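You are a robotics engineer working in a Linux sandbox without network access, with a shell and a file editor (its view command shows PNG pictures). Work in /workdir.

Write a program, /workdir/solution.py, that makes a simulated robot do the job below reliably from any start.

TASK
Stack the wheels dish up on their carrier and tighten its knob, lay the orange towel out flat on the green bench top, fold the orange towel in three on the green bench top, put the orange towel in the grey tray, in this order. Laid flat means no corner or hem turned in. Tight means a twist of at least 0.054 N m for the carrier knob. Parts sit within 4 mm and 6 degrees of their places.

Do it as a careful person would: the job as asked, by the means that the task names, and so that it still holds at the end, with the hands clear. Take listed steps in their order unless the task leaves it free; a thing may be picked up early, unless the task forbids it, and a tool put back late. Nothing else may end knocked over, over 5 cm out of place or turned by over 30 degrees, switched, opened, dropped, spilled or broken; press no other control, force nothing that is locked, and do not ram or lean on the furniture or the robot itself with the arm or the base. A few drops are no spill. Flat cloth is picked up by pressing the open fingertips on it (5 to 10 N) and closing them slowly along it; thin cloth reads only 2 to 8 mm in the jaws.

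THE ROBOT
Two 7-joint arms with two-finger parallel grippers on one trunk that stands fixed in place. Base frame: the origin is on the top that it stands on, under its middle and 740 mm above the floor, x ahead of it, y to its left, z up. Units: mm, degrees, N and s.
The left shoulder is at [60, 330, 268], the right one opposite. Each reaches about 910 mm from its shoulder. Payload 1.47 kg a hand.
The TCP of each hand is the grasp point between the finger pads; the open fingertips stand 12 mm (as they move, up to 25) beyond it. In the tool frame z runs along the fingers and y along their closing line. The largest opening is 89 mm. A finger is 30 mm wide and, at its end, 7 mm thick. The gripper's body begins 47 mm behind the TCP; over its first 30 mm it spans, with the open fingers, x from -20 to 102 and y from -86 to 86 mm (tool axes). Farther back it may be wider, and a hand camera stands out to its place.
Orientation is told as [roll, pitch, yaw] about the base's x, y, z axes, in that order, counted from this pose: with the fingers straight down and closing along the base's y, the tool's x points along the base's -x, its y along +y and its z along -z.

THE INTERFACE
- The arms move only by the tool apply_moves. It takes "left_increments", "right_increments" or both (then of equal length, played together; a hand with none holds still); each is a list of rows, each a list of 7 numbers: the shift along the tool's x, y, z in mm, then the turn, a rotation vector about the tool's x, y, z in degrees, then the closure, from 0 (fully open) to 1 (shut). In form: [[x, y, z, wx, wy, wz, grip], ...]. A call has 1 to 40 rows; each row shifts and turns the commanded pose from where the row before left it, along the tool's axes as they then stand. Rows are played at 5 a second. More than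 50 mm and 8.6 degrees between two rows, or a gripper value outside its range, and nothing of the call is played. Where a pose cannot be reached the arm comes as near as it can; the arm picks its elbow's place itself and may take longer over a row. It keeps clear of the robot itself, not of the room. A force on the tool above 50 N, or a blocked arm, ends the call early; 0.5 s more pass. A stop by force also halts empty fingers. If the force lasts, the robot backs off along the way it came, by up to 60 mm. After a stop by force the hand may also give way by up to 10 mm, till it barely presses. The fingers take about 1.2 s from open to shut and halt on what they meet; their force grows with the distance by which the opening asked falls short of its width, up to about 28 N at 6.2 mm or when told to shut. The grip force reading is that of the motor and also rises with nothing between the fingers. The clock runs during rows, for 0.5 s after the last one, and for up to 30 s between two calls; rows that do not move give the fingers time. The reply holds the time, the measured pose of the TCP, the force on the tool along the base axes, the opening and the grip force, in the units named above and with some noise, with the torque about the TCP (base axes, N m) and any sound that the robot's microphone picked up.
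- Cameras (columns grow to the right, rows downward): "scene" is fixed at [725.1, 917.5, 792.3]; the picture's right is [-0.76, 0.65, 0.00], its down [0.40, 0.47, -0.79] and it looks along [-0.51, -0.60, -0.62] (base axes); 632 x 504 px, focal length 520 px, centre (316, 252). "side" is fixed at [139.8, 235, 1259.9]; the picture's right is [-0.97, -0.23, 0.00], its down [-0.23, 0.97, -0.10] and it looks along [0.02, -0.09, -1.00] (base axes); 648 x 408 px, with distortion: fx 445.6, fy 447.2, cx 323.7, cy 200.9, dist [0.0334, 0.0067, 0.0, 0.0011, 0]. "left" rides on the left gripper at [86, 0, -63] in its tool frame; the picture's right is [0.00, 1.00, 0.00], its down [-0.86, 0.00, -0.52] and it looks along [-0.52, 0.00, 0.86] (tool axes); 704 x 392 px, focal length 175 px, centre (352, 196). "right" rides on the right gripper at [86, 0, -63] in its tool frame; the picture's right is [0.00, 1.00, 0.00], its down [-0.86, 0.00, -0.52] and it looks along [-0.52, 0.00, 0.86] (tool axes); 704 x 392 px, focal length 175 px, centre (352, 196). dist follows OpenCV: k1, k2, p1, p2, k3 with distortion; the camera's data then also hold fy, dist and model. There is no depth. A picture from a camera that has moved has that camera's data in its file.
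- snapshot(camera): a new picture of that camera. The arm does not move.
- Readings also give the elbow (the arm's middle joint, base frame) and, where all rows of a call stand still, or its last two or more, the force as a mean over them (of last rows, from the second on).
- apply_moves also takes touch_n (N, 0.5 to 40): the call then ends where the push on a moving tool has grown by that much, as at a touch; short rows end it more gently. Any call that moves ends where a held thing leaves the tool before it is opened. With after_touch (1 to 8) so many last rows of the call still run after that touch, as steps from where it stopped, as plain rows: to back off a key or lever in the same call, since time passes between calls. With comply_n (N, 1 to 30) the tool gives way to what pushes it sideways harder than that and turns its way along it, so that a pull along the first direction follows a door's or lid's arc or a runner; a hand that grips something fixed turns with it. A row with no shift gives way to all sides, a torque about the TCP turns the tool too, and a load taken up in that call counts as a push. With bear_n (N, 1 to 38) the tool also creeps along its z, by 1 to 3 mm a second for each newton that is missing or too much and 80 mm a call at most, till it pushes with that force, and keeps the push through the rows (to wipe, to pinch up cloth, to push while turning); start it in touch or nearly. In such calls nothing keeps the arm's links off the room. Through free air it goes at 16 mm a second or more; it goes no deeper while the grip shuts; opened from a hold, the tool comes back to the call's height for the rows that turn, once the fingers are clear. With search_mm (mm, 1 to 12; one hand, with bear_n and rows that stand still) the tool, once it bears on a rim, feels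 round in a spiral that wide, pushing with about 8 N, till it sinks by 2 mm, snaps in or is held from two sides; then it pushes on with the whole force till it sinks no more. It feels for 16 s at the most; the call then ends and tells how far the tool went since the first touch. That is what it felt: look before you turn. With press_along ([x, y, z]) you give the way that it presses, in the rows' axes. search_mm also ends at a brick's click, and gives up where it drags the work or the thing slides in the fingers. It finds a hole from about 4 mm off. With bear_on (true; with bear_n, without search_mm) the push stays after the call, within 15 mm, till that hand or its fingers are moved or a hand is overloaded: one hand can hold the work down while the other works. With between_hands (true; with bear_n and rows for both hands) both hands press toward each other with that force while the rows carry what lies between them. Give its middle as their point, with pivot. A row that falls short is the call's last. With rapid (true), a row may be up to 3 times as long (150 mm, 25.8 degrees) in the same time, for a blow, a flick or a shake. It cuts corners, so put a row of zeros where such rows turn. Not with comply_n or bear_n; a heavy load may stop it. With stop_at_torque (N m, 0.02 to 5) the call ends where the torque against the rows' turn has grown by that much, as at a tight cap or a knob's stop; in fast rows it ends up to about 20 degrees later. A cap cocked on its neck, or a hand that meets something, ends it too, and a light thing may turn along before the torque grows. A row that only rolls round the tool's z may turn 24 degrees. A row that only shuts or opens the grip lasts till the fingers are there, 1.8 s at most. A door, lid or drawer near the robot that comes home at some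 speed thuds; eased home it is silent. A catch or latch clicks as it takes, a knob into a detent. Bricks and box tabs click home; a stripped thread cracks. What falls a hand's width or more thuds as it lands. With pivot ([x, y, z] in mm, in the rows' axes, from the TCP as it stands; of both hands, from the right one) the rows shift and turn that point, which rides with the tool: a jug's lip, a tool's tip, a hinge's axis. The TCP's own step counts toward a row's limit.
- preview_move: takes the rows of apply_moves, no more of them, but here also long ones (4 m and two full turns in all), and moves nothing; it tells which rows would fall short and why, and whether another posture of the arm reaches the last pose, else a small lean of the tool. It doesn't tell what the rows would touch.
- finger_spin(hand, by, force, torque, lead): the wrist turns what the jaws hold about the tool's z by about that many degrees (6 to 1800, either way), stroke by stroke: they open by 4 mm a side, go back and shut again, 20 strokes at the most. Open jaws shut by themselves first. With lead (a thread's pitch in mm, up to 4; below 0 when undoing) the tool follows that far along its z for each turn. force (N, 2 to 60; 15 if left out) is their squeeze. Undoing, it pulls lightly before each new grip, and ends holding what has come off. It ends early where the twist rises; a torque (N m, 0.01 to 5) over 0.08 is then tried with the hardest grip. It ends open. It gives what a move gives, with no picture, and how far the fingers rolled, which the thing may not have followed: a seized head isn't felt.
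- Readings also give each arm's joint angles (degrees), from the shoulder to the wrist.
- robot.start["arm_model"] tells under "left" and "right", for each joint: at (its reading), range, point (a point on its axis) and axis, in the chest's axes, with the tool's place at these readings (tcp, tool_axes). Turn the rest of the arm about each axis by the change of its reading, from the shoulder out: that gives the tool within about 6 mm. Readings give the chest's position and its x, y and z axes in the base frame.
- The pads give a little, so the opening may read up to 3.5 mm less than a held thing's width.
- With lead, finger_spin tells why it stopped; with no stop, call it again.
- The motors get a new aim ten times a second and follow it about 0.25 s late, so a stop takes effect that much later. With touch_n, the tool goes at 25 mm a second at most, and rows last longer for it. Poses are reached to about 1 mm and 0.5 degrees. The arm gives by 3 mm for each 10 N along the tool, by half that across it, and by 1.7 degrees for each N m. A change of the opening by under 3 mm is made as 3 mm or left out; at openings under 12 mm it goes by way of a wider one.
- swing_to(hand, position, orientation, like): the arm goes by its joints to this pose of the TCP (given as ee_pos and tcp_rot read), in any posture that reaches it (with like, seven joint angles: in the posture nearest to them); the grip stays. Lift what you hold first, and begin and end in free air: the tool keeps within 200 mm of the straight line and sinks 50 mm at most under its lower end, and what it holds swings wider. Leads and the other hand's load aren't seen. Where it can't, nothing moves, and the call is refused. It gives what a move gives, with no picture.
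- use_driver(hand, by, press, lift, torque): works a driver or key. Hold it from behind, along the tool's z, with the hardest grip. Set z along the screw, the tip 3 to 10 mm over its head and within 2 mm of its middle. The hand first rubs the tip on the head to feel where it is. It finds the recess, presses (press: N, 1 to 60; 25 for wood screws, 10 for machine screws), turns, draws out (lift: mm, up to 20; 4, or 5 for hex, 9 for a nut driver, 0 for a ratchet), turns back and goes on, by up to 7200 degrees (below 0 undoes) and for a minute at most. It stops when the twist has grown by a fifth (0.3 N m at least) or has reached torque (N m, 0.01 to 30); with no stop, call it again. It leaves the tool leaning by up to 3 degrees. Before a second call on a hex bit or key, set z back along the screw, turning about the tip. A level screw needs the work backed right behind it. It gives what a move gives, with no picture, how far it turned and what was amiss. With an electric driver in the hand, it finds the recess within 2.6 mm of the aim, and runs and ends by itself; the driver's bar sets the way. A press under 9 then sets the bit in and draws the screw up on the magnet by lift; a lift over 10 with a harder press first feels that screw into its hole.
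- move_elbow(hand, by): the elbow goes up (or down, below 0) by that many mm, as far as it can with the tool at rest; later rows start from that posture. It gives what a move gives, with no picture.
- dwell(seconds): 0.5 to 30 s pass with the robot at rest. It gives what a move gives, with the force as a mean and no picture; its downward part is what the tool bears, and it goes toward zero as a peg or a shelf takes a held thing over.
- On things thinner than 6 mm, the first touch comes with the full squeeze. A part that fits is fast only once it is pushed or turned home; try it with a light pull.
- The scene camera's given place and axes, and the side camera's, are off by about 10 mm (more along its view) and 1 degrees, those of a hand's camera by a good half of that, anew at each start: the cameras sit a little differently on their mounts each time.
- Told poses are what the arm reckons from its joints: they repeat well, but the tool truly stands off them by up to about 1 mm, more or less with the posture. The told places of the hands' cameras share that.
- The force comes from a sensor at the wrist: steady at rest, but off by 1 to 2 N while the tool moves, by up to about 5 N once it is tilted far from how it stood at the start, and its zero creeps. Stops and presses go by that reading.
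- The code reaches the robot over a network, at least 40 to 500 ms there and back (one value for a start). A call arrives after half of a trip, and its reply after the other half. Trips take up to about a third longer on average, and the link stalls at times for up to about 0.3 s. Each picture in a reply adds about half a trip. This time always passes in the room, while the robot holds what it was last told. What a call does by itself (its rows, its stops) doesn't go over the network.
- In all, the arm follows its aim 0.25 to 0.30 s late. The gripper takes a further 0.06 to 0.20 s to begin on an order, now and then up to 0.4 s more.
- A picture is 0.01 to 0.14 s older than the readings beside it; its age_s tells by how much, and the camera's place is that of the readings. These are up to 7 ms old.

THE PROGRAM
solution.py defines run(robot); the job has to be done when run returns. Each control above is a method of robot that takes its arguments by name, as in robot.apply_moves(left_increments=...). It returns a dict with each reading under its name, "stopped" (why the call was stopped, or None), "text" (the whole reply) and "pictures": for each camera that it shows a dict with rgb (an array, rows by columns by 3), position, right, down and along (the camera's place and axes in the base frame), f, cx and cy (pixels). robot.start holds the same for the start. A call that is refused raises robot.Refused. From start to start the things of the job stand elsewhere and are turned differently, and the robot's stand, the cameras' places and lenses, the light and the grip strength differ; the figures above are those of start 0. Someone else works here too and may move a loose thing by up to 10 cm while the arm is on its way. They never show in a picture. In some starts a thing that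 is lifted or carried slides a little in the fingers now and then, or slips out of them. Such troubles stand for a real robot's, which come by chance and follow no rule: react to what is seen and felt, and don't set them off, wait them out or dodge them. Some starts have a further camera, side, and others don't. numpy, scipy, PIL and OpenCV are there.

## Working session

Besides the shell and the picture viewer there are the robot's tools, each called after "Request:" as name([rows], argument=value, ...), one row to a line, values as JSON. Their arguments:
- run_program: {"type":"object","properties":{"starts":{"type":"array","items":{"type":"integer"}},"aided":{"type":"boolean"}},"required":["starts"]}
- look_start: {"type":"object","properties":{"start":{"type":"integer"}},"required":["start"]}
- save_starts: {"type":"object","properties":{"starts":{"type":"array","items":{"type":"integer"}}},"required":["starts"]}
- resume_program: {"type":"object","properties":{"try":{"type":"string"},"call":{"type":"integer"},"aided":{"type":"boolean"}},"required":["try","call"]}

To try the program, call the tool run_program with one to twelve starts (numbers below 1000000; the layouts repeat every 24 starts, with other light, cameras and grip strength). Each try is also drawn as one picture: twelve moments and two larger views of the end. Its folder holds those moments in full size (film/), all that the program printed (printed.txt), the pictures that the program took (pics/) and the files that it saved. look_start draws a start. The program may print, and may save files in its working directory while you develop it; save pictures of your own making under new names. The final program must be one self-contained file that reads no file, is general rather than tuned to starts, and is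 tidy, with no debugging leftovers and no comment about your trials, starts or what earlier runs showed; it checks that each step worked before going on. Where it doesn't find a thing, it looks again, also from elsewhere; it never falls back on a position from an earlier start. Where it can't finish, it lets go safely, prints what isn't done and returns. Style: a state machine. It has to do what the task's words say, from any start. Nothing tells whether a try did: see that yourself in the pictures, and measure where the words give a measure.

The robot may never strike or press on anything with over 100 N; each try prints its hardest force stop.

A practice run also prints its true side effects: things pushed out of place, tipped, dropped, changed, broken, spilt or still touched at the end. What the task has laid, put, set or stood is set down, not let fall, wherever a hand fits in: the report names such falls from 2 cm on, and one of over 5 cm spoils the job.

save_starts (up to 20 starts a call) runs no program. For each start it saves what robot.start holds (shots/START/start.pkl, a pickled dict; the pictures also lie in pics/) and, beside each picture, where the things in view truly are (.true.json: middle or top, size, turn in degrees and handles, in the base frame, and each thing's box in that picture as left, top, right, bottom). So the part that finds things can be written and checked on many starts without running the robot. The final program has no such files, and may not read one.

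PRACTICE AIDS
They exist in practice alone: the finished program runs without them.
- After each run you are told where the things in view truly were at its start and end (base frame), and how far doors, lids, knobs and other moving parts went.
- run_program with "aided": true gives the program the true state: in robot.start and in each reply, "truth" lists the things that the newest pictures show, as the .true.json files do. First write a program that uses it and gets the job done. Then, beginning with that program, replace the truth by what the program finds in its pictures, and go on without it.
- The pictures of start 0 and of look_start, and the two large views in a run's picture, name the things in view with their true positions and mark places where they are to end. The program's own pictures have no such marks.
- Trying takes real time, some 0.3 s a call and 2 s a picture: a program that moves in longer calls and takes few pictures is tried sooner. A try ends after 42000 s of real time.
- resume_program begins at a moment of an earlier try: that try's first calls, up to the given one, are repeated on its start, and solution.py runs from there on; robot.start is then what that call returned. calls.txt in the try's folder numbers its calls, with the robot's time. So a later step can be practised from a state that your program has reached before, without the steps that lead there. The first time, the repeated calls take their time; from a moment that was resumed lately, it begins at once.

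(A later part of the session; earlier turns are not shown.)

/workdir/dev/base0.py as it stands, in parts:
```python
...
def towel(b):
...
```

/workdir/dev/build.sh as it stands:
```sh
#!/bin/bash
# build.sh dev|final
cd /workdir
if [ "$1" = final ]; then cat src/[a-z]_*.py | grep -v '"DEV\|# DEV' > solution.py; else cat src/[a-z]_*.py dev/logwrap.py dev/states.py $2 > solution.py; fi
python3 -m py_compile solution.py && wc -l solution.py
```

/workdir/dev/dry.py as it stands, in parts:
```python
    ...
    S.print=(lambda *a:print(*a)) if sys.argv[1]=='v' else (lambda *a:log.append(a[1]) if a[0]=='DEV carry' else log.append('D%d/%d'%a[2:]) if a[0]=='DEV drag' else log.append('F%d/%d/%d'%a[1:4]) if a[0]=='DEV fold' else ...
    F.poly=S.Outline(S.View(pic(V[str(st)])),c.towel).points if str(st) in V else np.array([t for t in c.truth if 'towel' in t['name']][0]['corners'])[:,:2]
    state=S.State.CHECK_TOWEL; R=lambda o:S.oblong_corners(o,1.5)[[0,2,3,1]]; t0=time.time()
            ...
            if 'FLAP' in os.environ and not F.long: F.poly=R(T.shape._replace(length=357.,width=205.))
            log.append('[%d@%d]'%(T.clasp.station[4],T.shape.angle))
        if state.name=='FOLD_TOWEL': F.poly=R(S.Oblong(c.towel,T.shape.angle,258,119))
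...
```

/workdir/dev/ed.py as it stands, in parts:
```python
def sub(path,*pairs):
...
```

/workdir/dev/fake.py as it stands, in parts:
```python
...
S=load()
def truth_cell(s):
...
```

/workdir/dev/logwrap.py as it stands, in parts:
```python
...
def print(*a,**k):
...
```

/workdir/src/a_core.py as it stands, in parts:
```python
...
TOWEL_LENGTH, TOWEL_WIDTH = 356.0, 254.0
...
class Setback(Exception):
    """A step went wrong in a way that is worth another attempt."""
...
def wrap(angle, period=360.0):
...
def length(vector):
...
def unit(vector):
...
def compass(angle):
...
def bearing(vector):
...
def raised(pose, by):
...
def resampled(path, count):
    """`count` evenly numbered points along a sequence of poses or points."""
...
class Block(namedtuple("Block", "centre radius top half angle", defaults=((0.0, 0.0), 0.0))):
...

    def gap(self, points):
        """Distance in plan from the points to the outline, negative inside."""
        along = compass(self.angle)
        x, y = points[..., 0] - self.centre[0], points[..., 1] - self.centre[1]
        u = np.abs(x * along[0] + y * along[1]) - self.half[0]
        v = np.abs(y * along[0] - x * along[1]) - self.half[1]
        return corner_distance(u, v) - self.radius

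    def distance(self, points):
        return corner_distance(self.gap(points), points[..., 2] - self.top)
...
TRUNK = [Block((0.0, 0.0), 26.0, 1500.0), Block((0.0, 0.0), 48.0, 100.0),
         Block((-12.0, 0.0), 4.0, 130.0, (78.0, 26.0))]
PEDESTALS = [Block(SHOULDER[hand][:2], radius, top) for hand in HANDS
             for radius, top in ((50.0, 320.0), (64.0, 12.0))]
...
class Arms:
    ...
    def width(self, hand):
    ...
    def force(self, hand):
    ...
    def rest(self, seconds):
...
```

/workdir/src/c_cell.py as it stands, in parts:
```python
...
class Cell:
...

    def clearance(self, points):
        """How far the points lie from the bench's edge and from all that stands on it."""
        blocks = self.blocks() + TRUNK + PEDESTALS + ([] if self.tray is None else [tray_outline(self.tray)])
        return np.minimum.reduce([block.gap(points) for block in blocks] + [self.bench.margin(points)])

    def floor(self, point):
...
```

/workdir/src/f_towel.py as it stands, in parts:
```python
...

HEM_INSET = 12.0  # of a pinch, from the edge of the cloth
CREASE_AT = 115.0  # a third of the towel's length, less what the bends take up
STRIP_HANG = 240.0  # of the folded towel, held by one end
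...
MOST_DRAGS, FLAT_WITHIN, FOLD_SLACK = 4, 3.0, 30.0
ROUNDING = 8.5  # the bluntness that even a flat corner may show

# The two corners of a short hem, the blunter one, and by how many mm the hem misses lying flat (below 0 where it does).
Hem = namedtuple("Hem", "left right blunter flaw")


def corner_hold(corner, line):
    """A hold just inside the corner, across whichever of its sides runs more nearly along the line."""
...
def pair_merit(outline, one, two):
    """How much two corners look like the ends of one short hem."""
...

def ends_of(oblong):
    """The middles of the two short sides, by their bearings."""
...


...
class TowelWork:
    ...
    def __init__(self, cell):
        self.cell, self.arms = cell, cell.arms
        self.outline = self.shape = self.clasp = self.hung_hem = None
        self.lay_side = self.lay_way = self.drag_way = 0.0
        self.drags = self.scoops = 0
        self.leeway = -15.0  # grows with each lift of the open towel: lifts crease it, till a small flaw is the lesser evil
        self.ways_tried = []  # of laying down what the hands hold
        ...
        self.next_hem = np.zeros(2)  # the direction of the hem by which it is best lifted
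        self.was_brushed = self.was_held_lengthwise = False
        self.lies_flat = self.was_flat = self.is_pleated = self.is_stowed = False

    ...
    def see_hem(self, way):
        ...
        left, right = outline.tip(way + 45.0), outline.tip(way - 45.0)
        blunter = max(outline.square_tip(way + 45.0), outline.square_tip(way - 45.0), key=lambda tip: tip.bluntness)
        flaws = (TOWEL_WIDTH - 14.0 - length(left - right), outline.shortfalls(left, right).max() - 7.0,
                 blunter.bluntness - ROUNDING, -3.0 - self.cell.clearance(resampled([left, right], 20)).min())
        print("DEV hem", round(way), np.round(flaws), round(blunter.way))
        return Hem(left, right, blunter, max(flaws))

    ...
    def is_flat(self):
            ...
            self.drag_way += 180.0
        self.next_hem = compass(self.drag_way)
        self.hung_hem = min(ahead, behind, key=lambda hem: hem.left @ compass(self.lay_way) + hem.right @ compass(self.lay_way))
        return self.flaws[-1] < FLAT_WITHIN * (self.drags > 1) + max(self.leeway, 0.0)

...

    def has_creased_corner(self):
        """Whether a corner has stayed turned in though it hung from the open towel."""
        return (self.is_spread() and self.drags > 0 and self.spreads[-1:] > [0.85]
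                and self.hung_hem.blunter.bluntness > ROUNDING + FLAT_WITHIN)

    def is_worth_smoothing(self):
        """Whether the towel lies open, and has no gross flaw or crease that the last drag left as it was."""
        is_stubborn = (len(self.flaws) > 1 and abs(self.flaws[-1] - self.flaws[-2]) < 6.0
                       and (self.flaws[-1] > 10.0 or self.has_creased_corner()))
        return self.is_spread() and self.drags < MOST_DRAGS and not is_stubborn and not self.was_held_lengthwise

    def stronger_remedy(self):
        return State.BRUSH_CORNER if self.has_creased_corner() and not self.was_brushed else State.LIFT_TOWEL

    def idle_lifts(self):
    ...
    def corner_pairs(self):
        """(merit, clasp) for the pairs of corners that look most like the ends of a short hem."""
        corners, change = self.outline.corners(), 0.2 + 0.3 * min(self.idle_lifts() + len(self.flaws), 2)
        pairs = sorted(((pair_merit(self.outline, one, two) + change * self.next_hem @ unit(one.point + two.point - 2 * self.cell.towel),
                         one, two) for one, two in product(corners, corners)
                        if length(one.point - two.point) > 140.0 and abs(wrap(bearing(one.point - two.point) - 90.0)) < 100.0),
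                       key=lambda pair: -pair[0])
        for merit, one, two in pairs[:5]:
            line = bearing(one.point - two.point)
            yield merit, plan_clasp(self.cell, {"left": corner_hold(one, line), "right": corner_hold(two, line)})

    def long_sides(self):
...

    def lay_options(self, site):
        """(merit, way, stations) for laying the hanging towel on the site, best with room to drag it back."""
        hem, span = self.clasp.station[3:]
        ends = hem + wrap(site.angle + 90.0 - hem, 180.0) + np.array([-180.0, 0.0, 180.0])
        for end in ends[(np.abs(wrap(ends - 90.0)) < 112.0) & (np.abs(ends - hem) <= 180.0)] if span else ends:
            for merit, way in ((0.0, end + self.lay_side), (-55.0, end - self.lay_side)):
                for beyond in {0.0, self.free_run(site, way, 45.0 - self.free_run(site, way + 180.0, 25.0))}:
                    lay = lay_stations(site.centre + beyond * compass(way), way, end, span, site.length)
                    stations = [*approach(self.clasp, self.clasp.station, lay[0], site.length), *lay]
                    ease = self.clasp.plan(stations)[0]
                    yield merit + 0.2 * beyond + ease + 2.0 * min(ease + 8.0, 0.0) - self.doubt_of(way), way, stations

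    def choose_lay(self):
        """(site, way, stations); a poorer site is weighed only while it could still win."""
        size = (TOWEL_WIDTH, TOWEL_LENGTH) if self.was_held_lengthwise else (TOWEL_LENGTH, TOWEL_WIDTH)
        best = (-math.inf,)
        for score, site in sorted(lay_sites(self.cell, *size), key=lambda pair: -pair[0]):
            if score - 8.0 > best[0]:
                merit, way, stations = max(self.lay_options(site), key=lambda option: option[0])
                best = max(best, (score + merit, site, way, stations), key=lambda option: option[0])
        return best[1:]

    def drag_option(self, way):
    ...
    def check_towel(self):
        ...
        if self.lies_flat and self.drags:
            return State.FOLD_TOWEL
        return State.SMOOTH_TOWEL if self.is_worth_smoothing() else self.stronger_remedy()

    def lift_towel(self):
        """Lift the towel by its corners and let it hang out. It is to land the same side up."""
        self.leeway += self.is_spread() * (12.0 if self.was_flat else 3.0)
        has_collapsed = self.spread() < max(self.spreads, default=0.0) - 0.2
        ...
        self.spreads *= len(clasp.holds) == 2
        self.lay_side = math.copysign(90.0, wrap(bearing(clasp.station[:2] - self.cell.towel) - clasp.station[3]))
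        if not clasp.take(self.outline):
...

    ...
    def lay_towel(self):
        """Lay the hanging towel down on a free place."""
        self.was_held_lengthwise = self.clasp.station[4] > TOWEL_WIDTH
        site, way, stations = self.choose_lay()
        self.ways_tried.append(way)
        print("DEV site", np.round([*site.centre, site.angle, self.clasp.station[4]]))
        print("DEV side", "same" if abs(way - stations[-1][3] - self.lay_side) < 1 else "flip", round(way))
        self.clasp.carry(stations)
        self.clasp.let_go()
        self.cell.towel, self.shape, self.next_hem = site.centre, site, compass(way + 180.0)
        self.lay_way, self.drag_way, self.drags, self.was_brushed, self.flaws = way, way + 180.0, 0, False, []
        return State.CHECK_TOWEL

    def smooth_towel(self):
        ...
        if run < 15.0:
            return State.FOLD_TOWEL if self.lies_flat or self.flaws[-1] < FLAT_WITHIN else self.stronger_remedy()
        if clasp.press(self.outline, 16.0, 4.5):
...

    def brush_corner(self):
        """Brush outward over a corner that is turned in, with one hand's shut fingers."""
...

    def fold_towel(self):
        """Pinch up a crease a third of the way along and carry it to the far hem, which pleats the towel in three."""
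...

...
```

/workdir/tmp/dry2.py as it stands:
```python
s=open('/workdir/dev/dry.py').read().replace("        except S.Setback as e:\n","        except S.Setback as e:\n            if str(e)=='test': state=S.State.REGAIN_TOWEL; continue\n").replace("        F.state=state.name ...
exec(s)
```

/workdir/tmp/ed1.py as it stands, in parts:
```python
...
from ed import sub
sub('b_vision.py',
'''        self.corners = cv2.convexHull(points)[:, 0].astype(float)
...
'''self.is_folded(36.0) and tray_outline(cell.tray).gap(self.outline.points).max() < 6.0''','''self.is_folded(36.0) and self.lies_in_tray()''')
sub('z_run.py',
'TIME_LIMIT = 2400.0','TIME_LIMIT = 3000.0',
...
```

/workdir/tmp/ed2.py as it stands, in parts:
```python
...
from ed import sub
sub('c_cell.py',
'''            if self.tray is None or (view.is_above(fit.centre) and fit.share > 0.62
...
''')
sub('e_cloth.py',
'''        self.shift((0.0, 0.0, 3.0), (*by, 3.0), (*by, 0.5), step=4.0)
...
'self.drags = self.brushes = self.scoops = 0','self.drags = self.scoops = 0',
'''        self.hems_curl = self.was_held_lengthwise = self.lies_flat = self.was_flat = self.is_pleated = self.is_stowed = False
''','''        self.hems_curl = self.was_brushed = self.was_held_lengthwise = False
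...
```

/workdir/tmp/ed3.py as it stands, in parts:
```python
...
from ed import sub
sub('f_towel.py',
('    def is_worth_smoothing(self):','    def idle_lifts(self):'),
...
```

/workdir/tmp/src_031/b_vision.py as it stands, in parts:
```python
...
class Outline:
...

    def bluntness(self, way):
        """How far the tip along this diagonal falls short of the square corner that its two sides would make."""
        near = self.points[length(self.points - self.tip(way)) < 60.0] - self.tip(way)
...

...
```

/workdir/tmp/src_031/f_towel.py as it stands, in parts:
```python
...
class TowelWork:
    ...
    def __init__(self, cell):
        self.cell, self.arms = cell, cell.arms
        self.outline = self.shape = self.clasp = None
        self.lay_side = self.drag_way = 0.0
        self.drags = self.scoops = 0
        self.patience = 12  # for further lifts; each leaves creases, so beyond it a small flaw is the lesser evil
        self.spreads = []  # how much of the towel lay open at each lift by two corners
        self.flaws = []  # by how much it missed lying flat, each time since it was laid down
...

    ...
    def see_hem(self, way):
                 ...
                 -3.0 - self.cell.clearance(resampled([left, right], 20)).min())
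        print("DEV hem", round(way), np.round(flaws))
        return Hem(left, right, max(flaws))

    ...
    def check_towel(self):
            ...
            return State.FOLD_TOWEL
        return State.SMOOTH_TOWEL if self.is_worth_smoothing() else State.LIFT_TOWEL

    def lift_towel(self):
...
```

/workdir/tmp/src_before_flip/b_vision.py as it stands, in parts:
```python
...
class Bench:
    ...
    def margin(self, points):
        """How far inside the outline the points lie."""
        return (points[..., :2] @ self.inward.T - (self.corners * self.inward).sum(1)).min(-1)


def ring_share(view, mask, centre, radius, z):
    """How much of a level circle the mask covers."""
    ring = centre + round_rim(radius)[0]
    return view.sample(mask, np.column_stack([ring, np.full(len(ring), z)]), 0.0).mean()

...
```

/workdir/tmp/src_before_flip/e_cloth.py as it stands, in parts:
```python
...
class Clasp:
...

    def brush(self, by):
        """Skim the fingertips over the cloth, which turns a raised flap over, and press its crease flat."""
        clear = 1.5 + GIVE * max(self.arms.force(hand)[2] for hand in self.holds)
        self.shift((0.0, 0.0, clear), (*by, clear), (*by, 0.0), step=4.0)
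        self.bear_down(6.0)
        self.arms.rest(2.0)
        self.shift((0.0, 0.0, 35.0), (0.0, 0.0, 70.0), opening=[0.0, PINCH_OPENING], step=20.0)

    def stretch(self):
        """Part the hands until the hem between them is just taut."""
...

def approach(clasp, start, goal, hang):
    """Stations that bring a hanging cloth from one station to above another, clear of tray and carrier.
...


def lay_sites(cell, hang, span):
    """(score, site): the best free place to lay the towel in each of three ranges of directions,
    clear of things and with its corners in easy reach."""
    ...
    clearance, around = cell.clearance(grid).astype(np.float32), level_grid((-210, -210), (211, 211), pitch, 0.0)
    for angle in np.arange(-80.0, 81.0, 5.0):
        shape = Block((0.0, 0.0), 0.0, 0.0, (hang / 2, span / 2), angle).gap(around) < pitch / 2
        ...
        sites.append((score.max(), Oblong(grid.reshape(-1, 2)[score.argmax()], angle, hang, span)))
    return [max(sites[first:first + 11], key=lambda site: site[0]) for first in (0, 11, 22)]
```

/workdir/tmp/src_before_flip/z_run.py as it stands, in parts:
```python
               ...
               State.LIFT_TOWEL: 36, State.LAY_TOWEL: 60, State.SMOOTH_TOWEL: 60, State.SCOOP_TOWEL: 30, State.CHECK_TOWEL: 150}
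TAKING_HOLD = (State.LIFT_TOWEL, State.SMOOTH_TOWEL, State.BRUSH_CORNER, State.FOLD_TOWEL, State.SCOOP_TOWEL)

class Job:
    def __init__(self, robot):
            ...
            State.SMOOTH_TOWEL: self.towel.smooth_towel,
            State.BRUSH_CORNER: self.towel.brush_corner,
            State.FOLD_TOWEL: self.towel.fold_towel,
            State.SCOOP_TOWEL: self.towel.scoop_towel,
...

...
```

```bash
cd /workdir && cat > dev/missstat.py <<'EOF'
import sys,re,glob,numpy as np
R=[]
for run in sorted(sum((glob.glob('/workdir/runs/'+g) for g in sys.argv[1:]),[])):
    try: L=open(run+'/log.txt').read().split('\n')
    except OSError: continue
    sp=0; st=None
    for l in L:
        w=re.sub(r'[\[\],]',' ',l).split()
        if len(w)<2 or w[0]!='DEV': continue
        if w[1]=='outline': sp=float(w[7])
        elif w[1].isupper(): st=w[1]
        elif w[1]=='widths' and st=='LIFT_TOWEL' and len(w)==4: R.append((sp,float(w[2]),float(w[3])))
R=np.array(R)
for lo,hi in ((0,60),(60,85),(85,94),(94,120)):
    r=R[(R[:,0]>=lo)&(R[:,0]<hi)][:,1:]; print(lo,hi,len(r),'miss',(r.min(1)<1.8).mean().round(2),'hist',np.histogram(r,[0,1,1.8,2.4,3,4.5,7,30])[0])
EOF
python3 dev/missstat.py '03[4-9]_*' '040_*'; dev/build.sh dev; cat > tmp/sites.py <<'EOF'
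import sys; sys.path.insert(0,'/workdir/dev')
from fakebot import *
import os
for st in range(24):
    try: c=truth_cell(st)
    except Exception as e: print(st,'-'); continue
    c.wheels=[]; c.knob=None; c.stacked=4
    f=lambda s:' '.join('%4d@%3d(%3d,%4d)'%(a,b.angle,*b.centre) for a,b in s)
    print('%2d'%st,f(S.lay_sites(c,356.,254.)),'|',f(S.lay_sites(c,254.,356.)[1:2]),'edge',c.bench.high[0].round())
EOF
python3 tmp/sites.py; cat dev/fakebot.py | cut -c1-240 | head -52
```

```text
0 60 106 miss 0.11 hist [ 6  6 22 60 70 23 25]
60 85 65 miss 0.17 hist [ 5  6 13 42 45  9 10]
85 94 51 miss 0.12 hist [ 5  1 13 50 27  4  2]
94 120 39 miss 0.03 hist [ 1  0 10 34 21  6  6]
2582 solution.py
 0   27@-60(235,  65)   46@ 10(315,  50)  -11@ 30(320,  30) |   17@ 25(225,  50) edge 535.0
 1   34@-40(305,  95)   21@  0(325, 100)   26@ 35(240, 170) |   55@-20(310, 170) edge 535.0
 2   31@-45(225,-175)   36@ 25(260, 120)   53@ 40(270, 145) |   56@  0(380,-305) edge 535.0
 3   48@-80(350,  40)   15@ 25(305, -80)   57@ 80(340, -10) |   71@  0(360,   0) edge 535.0
 4   16@-35(305, 145)   10@-25(305, 140)   18@ 35(220, 160) |   49@-15(335, 190) edge 535.0
 5   33@-40(305, 115)   40@  0(330,  70)   44@ 50(275, 170) |   58@-25(300, 165) edge 535.0
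 6    3@-80(350, 200)   30@ 25(250, 125)   41@ 40(245, 165) |   52@ -5(355, 195) edge 535.0
 7   64@-60(285,  15)   68@  0(305,   0)   65@ 65(295, -10) |   72@  0(360, -15) edge 535.0
 8   57@-55(280,  35)   69@  0(305,   0)   66@ 65(295,   0) |   73@  0(360, -10) edge 535.0
 9   65@-65(295,   5)   68@  0(305,   0)   66@ 65(295, -10) |   72@  0(360,   0) edge 535.0
10    8@-80(345, 195)   33@ 25(255, 120)   42@ 40(250, 165) |   53@ -5(355, 195) edge 535.0
11   40@-40(245,-170)   36@-25(265,-125)   33@ 40(305, -90) |   67@  0(360,-265) edge 535.0
12   64@-65(295,  10)   58@  0(305,  30)   57@ 65(295,  30) |   71@  0(360,   0) edge 535.0
13   58@-40(275,-135)   41@-25(275,-135)   53@ 45(275, 150) |   53@ 25(305,-135) edge 535.0
14   38@-45(305,  90)   14@-25(305,  90)   22@ 55(310, 145) |   55@-25(305, 175) edge 535.0
15   57@-30(285, -95)   68@  0(305, -10)   59@ 60(270, -50) |   67@  0(360, -65) edge 535.0
16  -15@-30(255, -75)   37@  0(330, -75)    5@ 30(315, -75) |   20@-10(355, 355) edge 535.0
17  -81@-65(350,  25)   57@  5(315,   0)    7@ 30(320,  35) |  -12@  0(410, 225) edge 535.0
18 -141@-40(360, 140)   -1@  5(330, 125)  -65@ 30(325, 160) |  -18@  0(415, 265) edge 535.0
19   30@-35(230,-155)   18@-25(240,-140)   17@ 30(305,-145) |   52@ 15(340,-185) edge 535.0
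20 -
21 -
22 -
23 -
"""kinematic dry run of the towel states (no physics): catches coding errors and reach trouble"""
import sys,time; sys.path.insert(0,'/workdir/dev')
from fake import *
from scipy.spatial.transform import Rotation as Rot
class Fake:
    Refused=RuntimeError; state=""
    def __init__(s,c,start):
        s.c=c; s.start=start; s.n=0; s.t=0; s.L=c.arms.linkage; s.q={h:np.array(start[h+'_joint angles'],float) for h in S.HANDS}
        s.p={h:c.arms.aim[h][:3].copy() for h in S.HANDS}; s.R={h:S.axes_of(c.arms.aim[h]) for h in S.HANDS}; s.w={h:88.9 for h in S.HANDS}; s.warn=set()
        s.rng={h:np.array(start['arm_model'][h]['range']) for h in S.HANDS}
    def ik(s,h,null=0):
        for k in range(4):
            P,A,t,R=s.L[h].frames(s.q[h]); e=np.r_[s.p[h]-t,Rot.from_matrix(s.R[h]@R.T).as_rotvec()]; J=np.vstack([np.cross(A,t-P).T,A.T]); Ji=np.linalg.pinv(J)
            g=np.r_[np.cross(A[:3],P[3]-P[:3])[:,2],0,0,0,0]; d=(np.eye(7)-Ji@J)@g
            s.q[h]+=np.degrees(Ji@e).clip(-30,30)+null*np.clip(d/20,-2,2)
        if np.linalg.norm(e[:3])>5: s.warn.add(f'{h} unreachable {s.state}')
        for j in np.flatnonzero((s.q[h]<s.rng[h][:,0])|(s.q[h]>s.rng[h][:,1])): s.warn.add(f'{h} joint{j+1} {s.state}')
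    def reply(s,stop=None):
        s.n+=1; r=dict(stopped=stop,clock=round(s.t))
        for h in S.HANDS:
            r.update({h+'_ee_pos':list(s.p[h]),h+'_tcp_rot':Rot.from_matrix(s.R[h]*[-1,1,-1]).as_euler('xyz',degrees=True),h+'_gripper_width':max(s.w[h],8. if s.state in('SCOOP_TOWEL','STOW_TOWEL') else 2.),h+'_contact_force':[0,0,6. if s.p
        return r
    def dwell(s,seconds): return s.reply()
    def move_elbow(s,hand,by):
        for k in range(15): s.ik(hand,1)
        s.el=getattr(s,'el',0)+1; return s.reply()
    def swing_to(s,hand,position,orientation,like):
        s.q[hand]=np.array(like,float); s.p[hand]=np.array(position); s.R[hand]=Rot.from_euler('xyz',orientation,degrees=True).as_matrix()*[-1,1,-1]
        w=set(s.warn)
        for k in range(4): s.ik(hand)
        s.warn=w|{'swing '+s.state}; return s.reply()
    def apply_moves(s,**k):
        rows={h:k[h+'_increments'] for h in S.HANDS if h+'_increments' in k}; n=len(next(iter(rows.values()))); s.t+=.8; span=np.linalg.norm(s.p['left']-s.p['right']); f=3 if k.get('rapid') else 1
        for i in range(n):
            s.t+=.2
            for h,r in rows.items():
                r=np.array(r[i]); assert np.linalg.norm(r[:3])<=50*f and np.linalg.norm(r[3:6])<=8.6*f,r
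                s.p[h]+=s.R[h]@r[:3]; s.R[h]=s.R[h]@Rot.from_rotvec(r[3:6],degrees=True).as_matrix(); s.w[h]=88.9*(1-r[6]); s.ik(h)
            if k.get('touch_n')==2 and np.linalg.norm(s.p['left']-s.p['right'])>(230 if span<245 else 325): return s.reply('force')
        return s.reply()
    def snapshot(s,camera):
        if s.state=="SCOOP_TOWEL" and s.w[camera]<5: keep,s.poly=s.poly,s.poly*0.01; r=s.snap(camera); s.poly=keep; return r
        return s.snap(camera)
    def snap(s,camera):
        if camera=='scene': return
        s.n+=1; R=s.R[camera]; d=dict(position=s.p[camera]+R@[86,0,-63],right=R[:,1],down=R@[-.856,0,-.517],along=R@[-.517,0,.856],f=175,cx=352,cy=196,rgb=np.zeros((392,704,3),np.uint8))
        v=S.View(d); im=d['rgb']; im[:]=(133,160,125); t=s.c.tray
        for P,z,col in((S.oblong_corners(S.Oblong(t.centre,t.angle,330,200))[[0,2,3,1]],25,(120,120,120)),(s.poly,2,(190,80,40))):
            cv2.fillPoly(im,[(v.project(np.c_[P,np.full(len(P),z)])*16).astype(np.int32)],col,cv2.LINE_AA,4)
        return dict(pictures={camera:d})
```

```bash
cd /workdir && rm -rf tmp/src_A && cp -r src tmp/src_A && grep -n "BRUSH" src/*.py && python3 - <<'EOF'
import sys; sys.path.insert(0,'dev')
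from ed import sub
sub('b_vision.py','''        return (points[..., :2] @ self.inward.T - (self.corners * self.inward).sum(1)).min(-1)
''','''        return (points[..., :2] @ self.inward.T - (self.corners * self.inward).sum(1)).min(-1)

    def lane(self, points, way):
        """The points' places, a centimetre apart, as they go this way until the last of them has left the top."""
        places = points + np.arange(0.0, 900.0, 10.0)[:, None, None] * compass(way)
        return places[:(self.margin(places) > 0.0).any(1).sum() + 1]
''')
sub('c_cell.py','''    def clearance(self, points):
        """How far the points lie from the bench's edge and from all that stands on it."""
        blocks = self.blocks() + TRUNK + PEDESTALS + ([] if self.tray is None else [tray_outline(self.tray)])
        return np.minimum.reduce([block.gap(points) for block in blocks] + [self.bench.margin(points)])
''','''    def gap(self, points):
        """How far the points lie from all that stands on the bench."""
        blocks = self.blocks() + TRUNK + PEDESTALS + ([] if self.tray is None else [tray_outline(self.tray)])
        return np.minimum.reduce([block.gap(points) for block in blocks])

    def clearance(self, points):
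        """How far the points lie from the bench's edge and from all that stands on it."""
        return np.minimum(self.gap(points), self.bench.margin(points))
''')
sub('e_cloth.py','''    def brush(self, by):
        """Skim the fingertips over the cloth, which turns a raised flap over, and press its crease flat."""
        clear = 1.5 + GIVE * max(self.arms.force(hand)[2] for hand in self.holds)
        self.shift((0.0, 0.0, clear), (*by, clear), (*by, 0.0), step=4.0)
        self.bear_down(6.0)
        self.arms.rest(2.0)
        self.shift((0.0, 0.0, 35.0), (0.0, 0.0, 70.0), opening=[0.0, PINCH_OPENING], step=20.0)

''','''    def shake(self):
        """Shake the hanging cloth to and fro, so that its folds and curls fly open, and let it come to rest."""
        ends = [self.slide_range(way, 70.0) * compass(way) for way in self.station[3] + np.array([90.0, -90.0])]
        stopped = self.shift(*ends * 6, *[(0.0, 0.0)] * 8, step=145.0, rapid=True)
        print("DEV shake", [round(length(end)) for end in ends], [self.arms.width(hand) for hand in self.holds])
        if stopped or not self.is_holding():
            raise Setback(stopped or "the towel slipped out")

''',
'''def approach(clasp, start, goal, hang):''','''def over_the_edge(lay, way, brink):
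    """The same lay, begun with the cloth's tail hung over the bench's edge, `brink` behind the tail's place.

    The edge strips open whatever is tucked under at the tail.
    """
    hang, end = lay[1, 2], lay[-1]
    profile = np.array([(-45.0, hang + 45.0), (-45.0, hang - 100.0), (60.0, hang - 130.0), (0.55 * hang, 0.4 * hang), (0.85 * hang, 0.2 * hang)])
    places = end[:2] + np.outer(profile[:, 0] - hang - brink, compass(way))
    return np.vstack([np.column_stack([places, profile[:, 1], np.broadcast_to(end[3:], places.shape)]), raised(lay[-2], 20.0), lay[-2:]])


def approach(clasp, start, goal, hang):''',
'''the best free place to lay the towel in each of three ranges of directions,''','''the best free place to lay the towel in each of several ranges of directions,''',
'''np.arange(-80.0, 81.0, 5.0):''','''np.arange(-80.0, 96.0, 5.0):''',
'''    return [max(sites[first:first + 11], key=lambda site: site[0]) for first in (0, 11, 22)]''',
'''    return [max(sites[first:last], key=lambda site: site[0]) for first, last in pairwise((0, 11, 15, 18, 22, 33, 36))]''')
sub('f_towel.py','''HEM_INSET = 12.0  # of a pinch, from the edge of the cloth
''','',
'''# The two corners of a short hem, the blunter one, and by how many mm the hem misses lying flat (below 0 where it does).
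Hem = namedtuple("Hem", "left right blunter flaw")
''','''# The two corners of a short hem, the bluntness of the worse, and by how many mm the hem misses lying flat (below 0 where it does).
Hem = namedtuple("Hem", "left right bluntness flaw")

# A way to lay the hanging towel down: its merit, the place and direction, and the stations that lead there and lay it.
Lay = namedtuple("Lay", "merit site way there down")
''',
'''def ends_of(oblong):''','''def outer_side(middle, hem, centre):
    """The turn from the bearing of a hem to the direction that leads away from the cloth's centre."""
    return math.copysign(90.0, wrap(bearing(middle - centre) - hem))


def ends_of(oblong):''',
'''        self.outline = self.shape = self.clasp = self.hung_hem = None
        self.lay_side = self.lay_way = self.drag_way = 0.0
        self.drags = self.scoops = 0
''','''        self.outline = self.shape = self.clasp = None
        self.lay_side = self.drag_way = self.bluntness = 0.0
        self.drags = self.scoops = 0
        self.open_lifts = 0  # how often the towel was lifted though it lay open
''',
'''        self.was_brushed = self.was_held_lengthwise = False
        self.lies_flat = self.was_flat''','''        self.was_held_lengthwise = self.lies_flat = self.was_flat''',
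'''        blunter = max(outline.square_tip(way + 45.0), outline.square_tip(way - 45.0), key=lambda tip: tip.bluntness)
''','''        bluntness = max(outline.bluntness(way + 45.0), outline.bluntness(way - 45.0))
''','''                 blunter.bluntness - ROUNDING,''','''                 bluntness - ROUNDING,''',
'''np.round(flaws), round(blunter.way))
        return Hem(left, right, blunter, max(flaws))''','''np.round(flaws))
        return Hem(left, right, bluntness, max(flaws))''',
'''        self.next_hem = compass(self.drag_way)
        self.hung_hem = min(ahead, behind, key=lambda hem: hem.left @ compass(self.lay_way) + hem.right @ compass(self.lay_way))
''','''        self.next_hem, self.bluntness = compass(self.drag_way), max(ahead.bluntness, behind.bluntness)
''',
'''    def has_creased_corner(self):
        """Whether a corner has stayed turned in though it hung from the open towel."""
        return (self.is_spread() and self.drags > 0 and self.spreads[-1:] > [0.85]
                and self.hung_hem.blunter.bluntness > ROUNDING + FLAT_WITHIN)

''','',
'''no gross flaw or crease that''','''no gross flaw or turned-in corner that''',
'''(self.flaws[-1] > 10.0 or self.has_creased_corner()))
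        return self.is_spread() and self.drags < MOST_DRAGS and not is_stubborn and not self.was_held_lengthwise

    def stronger_remedy(self):
        return State.BRUSH_CORNER if self.has_creased_corner() and not self.was_brushed else State.LIFT_TOWEL
''','''(self.flaws[-1] > 10.0 or self.bluntness > ROUNDING + FLAT_WITHIN))
        return self.is_spread() and self.drags < MOST_DRAGS and not is_stubborn and not self.was_held_lengthwise
''',
'''        corners, change = self.outline.corners(), 0.2 + 0.3 * min(self.idle_lifts() + len(self.flaws), 2)
        pairs = sorted(((pair_merit(self.outline, one, two) + change * self.next_hem @ unit(one.point + two.point - 2 * self.cell.towel),
                         one, two) for one, two in product(corners, corners)
                        if length(one.point - two.point) > 140.0 and abs(wrap(bearing(one.point - two.point) - 90.0)) < 100.0),
                       key=lambda pair: -pair[0])
        for merit, one, two in pairs[:5]:
            line = bearing(one.point - two.point)
            yield merit, plan_clasp(self.cell, {"left": corner_hold(one, line), "right": corner_hold(two, line)})
''','''        corners, centre, pairs = self.outline.corners(), self.cell.towel, []
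        change, for_edge = 0.2 + 0.3 * min(self.idle_lifts() + len(self.flaws), 2), 0.5 * self.is_spread()
        for one, two in product(corners, corners):
            middle, line = (one.point + two.point) / 2, bearing(one.point - two.point)
            if length(one.point - two.point) > 140.0 and abs(wrap(line - 90.0)) < 108.0:
                merit = pair_merit(self.outline, one, two) + change * self.next_hem @ unit(middle - centre)
                pairs.append((merit + for_edge * (outer_side(middle, line, centre) > 0.0), corner_hold(one, line), corner_hold(two, line)))
        for merit, left, right in sorted(pairs, key=lambda pair: -pair[0])[:5]:
            yield merit, plan_clasp(self.cell, {"left": left, "right": right})
''',
'''    def lay_options(self, site):
        """(merit, way, stations) for laying the hanging towel on the site, best with room to drag it back."""
        hem, span = self.clasp.station[3:]
        ends = hem + wrap(site.angle + 90.0 - hem, 180.0) + np.array([-180.0, 0.0, 180.0])
        for end in ends[(np.abs(wrap(ends - 90.0)) < 112.0) & (np.abs(ends - hem) <= 180.0)] if span else ends:
            for merit, way in ((0.0, end + self.lay_side), (-55.0, end - self.lay_side)):
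                for beyond in {0.0, self.free_run(site, way, 45.0 - self.free_run(site, way + 180.0, 25.0))}:
                    lay = lay_stations(site.centre + beyond * compass(way), way, end, span, site.length)
                    stations = [*approach(self.clasp, self.clasp.station, lay[0], site.length), *lay]
                    ease = self.clasp.plan(stations)[0]
                    yield merit + 0.2 * beyond + ease + 2.0 * min(ease + 8.0, 0.0) - self.doubt_of(way), way, stations

    def choose_lay(self):
        """(site, way, stations); a poorer site is weighed only while it could still win."""
        size = (TOWEL_WIDTH, TOWEL_LENGTH) if self.was_held_lengthwise else (TOWEL_LENGTH, TOWEL_WIDTH)
        best = (-math.inf,)
        for score, site in sorted(lay_sites(self.cell, *size), key=lambda pair: -pair[0]):
            if score - 8.0 > best[0]:
                merit, way, stations = max(self.lay_options(site), key=lambda option: option[0])
                best = max(best, (score + merit, site, way, stations), key=lambda option: option[0])
        return best[1:]
''','''    def descents(self, site, way, hem):
        """(merit, stations) for bringing the towel down on the site: straight, or by way of the bench's front edge.

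        The edge counts the more, the more often the open towel would not lie flat. Where this hold can't use it,
        a quarter turn lets the next one do so.
        """
        span, need = self.clasp.station[4], min(15.0 * self.open_lifts, 60.0)
        lay = lay_stations(site.centre, way, hem, span, site.length)
        if abs(way - hem - self.lay_side) > 1.0:
            yield -55.0, lay  # the other side up, which leaves the held hem folded over
            return
        yield need * (span > 0.0 and self.lay_side < 0.0 and abs(wrap(way)) > 82.0), lay
        if span and not self.ways_tried and abs(wrap(way - 180.0)) < 28.0:
            lane = self.cell.bench.lane(resampled(oblong_corners(site._replace(angle=way))[2:], 20), way + 180.0)
            if self.cell.gap(lane).min() > 5.0:
                yield 12.0 + need, over_the_edge(lay, way, length(lane[-1, 0] - lane[0, 0]))

    def lay_options(self, site):
        """Every way to lay the hanging towel on the site, with a first guess at its merit. Room to drag it back counts."""
        clasp, (hem, span) = self.clasp, self.clasp.station[3:]
        ends = hem + wrap(site.angle + 90.0 - hem, 180.0) + np.array([-180.0, 0.0, 180.0])
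        for end in ends[(np.abs(wrap(ends - 90.0)) < 112.0) & (np.abs(ends - hem) <= 180.0)] if span else ends:
            for way in (end + 90.0, end - 90.0):
                for beyond in {0.0, self.free_run(site, way, 45.0 - self.free_run(site, way + 180.0, 25.0))}:
                    for merit, down in self.descents(site._replace(centre=site.centre + beyond * compass(way)), way, end):
                        above = np.array([*site.centre, site.length + 50.0, end, span]) if span else down[0]
                        there = [*approach(clasp, clasp.station, above, site.length), above]
                        yield Lay(merit + 0.2 * beyond - self.doubt_of(way), site, way, there, down)

    def choose_lay(self):
        """The best lay; the arms' ease is weighed only for those that could still win."""
        size = (TOWEL_WIDTH, TOWEL_LENGTH) if self.was_held_lengthwise else (TOWEL_LENGTH, TOWEL_WIDTH)
        lays = [lay._replace(merit=score + lay.merit) for score, site in lay_sites(self.cell, *size) for lay in self.lay_options(site)]
        best, choice = -math.inf, None
        for lay in sorted(lays, key=lambda lay: -lay.merit):
            if lay.merit > best:
                ease = self.clasp.plan([*lay.there, *lay.down])[0]
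                best, choice = max((best, choice), (lay.merit + ease + 2.0 * min(ease + 8.0, 0.0), lay), key=lambda pair: pair[0])
        return choice
''',
'''        return State.SMOOTH_TOWEL if self.is_worth_smoothing() else self.stronger_remedy()
''','''        return State.SMOOTH_TOWEL if self.is_worth_smoothing() else State.LIFT_TOWEL
''',
'''        self.leeway += self.is_spread() *''','''        self.open_lifts += self.is_spread()
        self.leeway += self.is_spread() *''',
'''math.copysign(90.0, wrap(bearing(clasp.station[:2] - self.cell.towel) - clasp.station[3]))''','''outer_side(clasp.station[:2], clasp.station[3], self.cell.towel)''',
'''        """Lay the hanging towel down on a free place."""
        self.was_held_lengthwise = self.clasp.station[4] > TOWEL_WIDTH
        site, way, stations = self.choose_lay()
        self.ways_tried.append(way)
        print("DEV site", np.round([*site.centre, site.angle, self.clasp.station[4]]))
        print("DEV side", "same" if abs(way - stations[-1][3] - self.lay_side) < 1 else "flip", round(way))
        self.clasp.carry(stations)
        self.clasp.let_go()
        self.cell.towel, self.shape, self.next_hem = site.centre, site, compass(way + 180.0)
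        self.lay_way, self.drag_way, self.drags, self.was_brushed, self.flaws = way, way + 180.0, 0, False, []
''','''        """Bring the hanging towel over a free place, shake it out if both hands hold it, and lay it down."""
        clasp = self.clasp
        self.was_held_lengthwise = clasp.station[4] > TOWEL_WIDTH
        _, site, way, there, down = self.choose_lay()
        self.ways_tried.append(way)
        print("DEV site", np.round([*site.centre, site.angle, self.clasp.station[4]]))
        print("DEV side", "same" if abs(way - down[-1][3] - self.lay_side) < 1 else "flip", round(way), "edge" if len(down) == 8 else "plain", round(_))
        clasp.carry(there)
        if len(clasp.holds) == 2:
            clasp.shake()
        clasp.carry(down)
        clasp.let_go()
        self.cell.towel, self.shape, self.next_hem = site.centre, site, compass(way + 180.0)
        self.drag_way, self.drags, self.flaws = way + 180.0, 0, []
''',
'''FLAT_WITHIN else self.stronger_remedy()''','''FLAT_WITHIN else State.LIFT_TOWEL''')
s=open('src/f_towel.py').read(); a=s.index('    def brush_corner'); b=s.index('    def fold_towel'); open('src/f_towel.py','w').write(s[:a]+s[b:])
sub('z_run.py','State.BRUSH_CORNER, State.FOLD','State.FOLD','            State.BRUSH_CORNER: self.towel.brush_corner,\n','')
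EOF
grep -n "BRUSH\|square_tip\|Tip\b\|^from itertools" src/*.py; python3 --version; sed -n 1,14p src/a_core.py
```

```text
src/d_wheels.py:22:    BRUSH_CORNER = auto()
src/f_towel.py:148:        return State.BRUSH_CORNER if self.has_creased_corner() and not self.was_brushed else State.LIFT_TOWEL
src/z_run.py:8:TAKING_HOLD = (State.LIFT_TOWEL, State.SMOOTH_TOWEL, State.BRUSH_CORNER, State.FOLD_TOWEL, State.SCOOP_TOWEL)
src/z_run.py:32:            State.BRUSH_CORNER: self.towel.brush_corner,
src/a_core.py:10:from itertools import product
src/b_vision.py:354:Tip = namedtuple("Tip", "point way bluntness")
src/b_vision.py:393:    def square_tip(self, way):
src/b_vision.py:397:        return Tip(tip + lack, way, lack @ compass(way))
src/d_wheels.py:22:    BRUSH_CORNER = auto()
src/d_wheels.py:292:        """Tip a toppled part on by quarter turns, setting it down between the open jaws after each."""
Python 3.13.15
"""Stack the wheels on their carrier and tighten its knob, then lay the towel out flat, fold it
in three and put it in the tray.

Units are mm, degrees and N, in the base frame. A pose is [x, y, z, heading, lean_x, lean_y]: the
TCP, the compass direction of the hand's camera side, and how far the wrist leans along x and y.
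"""
import math
from collections import Counter, namedtuple
from enum import Enum, auto
from itertools import product

import cv2
import numpy as np
from scipy.optimize import least_squares
```

```bash
cd /workdir && python3 - <<'EOF'
import sys; sys.path.insert(0,'dev')
from ed import sub
sub('d_wheels.py','    BRUSH_CORNER = auto()\n','')
sub('b_vision.py','Tip = namedtuple("Tip", "point way bluntness")\n','',
'''    def square_tip(self, way):
        """The square corner that the two sides would make along this diagonal, and how far the cloth falls short of it."""''',
'''    def bluntness(self, way):
        """How far the cloth falls short of the square corner that the two sides would make along this diagonal."""''',
'return Tip(tip + lack, way, lack @ compass(way))','return lack @ compass(way)')
sub('e_cloth.py','''    return [max(sites[first:last], key=lambda site: site[0]) for first, last in pairwise((0, 11, 15, 18, 22, 33, 36))]''',
'''    return [max((pair for pair in sites if first <= pair[1].angle <= last), key=lambda pair: pair[0])
            for first, last in ((-80, -30), (-25, -10), (-5, 5), (10, 25), (30, 80), (85, 95))]''')
EOF
dev/build.sh dev; sed -n 9p dev/dry.py | cut -c250-700; python3 - <<'EOF'
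s=open('/workdir/dev/dry.py').read()
s=s.replace("            log.append('[%d@%d]'%(T.clasp.station[4],T.shape.angle))","""            if 'BLUNT' in os.environ:
                way=T.drag_way+180; P=S.oblong_corners(T.shape._replace(angle=way,length=357.,width=255.),1.5)[[0,2,3,1]]
                if not hasattr(F,'bad'): F.bad=0
                else: F.bad=1 if F.bad is not None and not F.edge else None
                if F.bad is not None: i=F.bad; P=np.vstack([P[:i],P[i]+36*S.unit(P[i-1]-P[i]),P[i]+36*S.unit(P[(i+1)%4]-P[i]),P[i+1:]])
                F.poly=P
            log.append('[%d@%d w%d%s]'%(T.clasp.station[4],T.shape.angle,S.wrap(T.drag_way+180),' EDGE'*F.edge))""")
s=s.replace("    F.poly=S.Outline(","    _p=S.print\n    def _q(*a,_p=_p,F=F):\n        if a[0]=='DEV side': F.edge=a[3]=='edge'\n        _p(*a)\n    S.print=_q\n    F.poly=S.Outline(",1)
open('/workdir/dev/dry.py','w').write(s)
EOF
export OMP_NUM_THREADS=1; time BLUNT=1 timeout 500 python3 dev/dry.py q 7 2 | sed 's/_TOWEL//g' | cut -c1-500
```

```text
2610 solution.py

7 DONE 15 calls 107 elbows 7 t 218 cpu 18 -2.1 same -0.3 -0.5 [220@65 w65] D45/-3 0.0 same -1.8 -4.0 [227@0 w-180 EDGE] D35/0 F0/0/203 0.0 Sright 90 0 [-1. 26.] 0.0 0.0 -0.2 {'swing SMOOTH', 'swing LIFT'}
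2 CHECK 39 calls 337 elbows 41 t 609 cpu 49 NOWAY -2.1 same -0.9 -3.4 [234@40 w-140] D40/0 -0.9 same -1.4 -2.3 [234@40 w40] D40/0 -0.9 same -1.4 -2.3 [234@40 w40] D40/0 -0.9 same -1.4 -2.3 [234@40 w40] D40/0 -0.9 same -1.4 -2.3 [234@40 w40] D40/0 -0.9 same -1.4 -2.3 [234@40 w40] D40/0 -0.9 same -1.4 -2.3 [234@40 w40] D40/0 -0.9 same -1.4 -2.3 [234@40 w40] {'swing LIFT', 'swing CHECK', 'right unreachable LAY', 'swing SMOOTH'}
real	1m7.815s
user	0m58.131s
sys	0m7.310s
```

```bash
cd /workdir; ls; ls src dev | head -100; wc -l src/*; cat dev/dryall.sh; cat dev/build.sh
```

```text
__pycache__
dev
pics
runs
shots
solution.py
src
start0
tmp
dev:
askew.py
at.py
base0.py
brief.py
build.sh
camerr.py
chain.py
chiral.py
corner.py
devlib.py
dry.py
dryall.sh
dryx.py
e1.py
e2.py
e3.py
e4.py
e5.py
ear.py
ed.py
fake.py
fakebot.py
falls.py
flats.py
fling_opt.py
folded.py
foldmove.py
fromstate.py
hangpics.py
held.py
jumps.py
knob.py
leans.py
leant.py
lifts.py
liftstat.py
logwrap.py
missstat.py
mont.py
mounts.json
ops.py
parts.py
pinch.py
plan.py
planview.py
recorner.py
reflat.py
repick.py
replay.py
resume.py
rooms.py
rs.py
scoops.py
seq.py
share.py
short.py
show.py
slips.py
sn.py
spin.py
states.py
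story.py
stowlean.py
stowpics.py
stows.py
stowseq.py
stowtab.py
stowways.py
stray.py
strays.py
tale.py
threads.py
tops.py
tops2.py
traypath.py
traypics.py
trays.py
tuck.py
turns.py
u0.py
u1.py
ub.sh
ul.sh
upics.py
vis.py
wallfit.py
walls.py
x10.py
x11.py
x12.py
x13.py
x14.py
x15.py
x6.py
x7.py
x8.py
x9.py
xb.sh
xv.sh
   513 src/a_core.py
   476 src/b_vision.py
   283 src/c_cell.py
   433 src/d_wheels.py
   343 src/e_cloth.py
   414 src/f_towel.py
    92 src/z_run.py
  2554 total
#!/bin/bash
cd /workdir
(timeout 550 python3 dev/dry.py q 0 1 2 3 4 5 6 7 8 9 > tmp/d1.txt 2>&1 &  timeout 550 python3 dev/dry.py q 10 11 12 13 14 15 16 17 18 19 > tmp/d2.txt 2>&1; wait); cat tmp/d1.txt tmp/d2.txt | sed 's/_TOWEL//g' | cut -c1-260
#!/bin/bash
# build.sh dev|final
cd /workdir
if [ "$1" = final ]; then cat src/[a-z]_*.py | grep -v '"DEV\|# DEV' > solution.py; else cat src/[a-z]_*.py dev/logwrap.py dev/states.py $2 > solution.py; fi
python3 -m py_compile solution.py && wc -l solution.py
```

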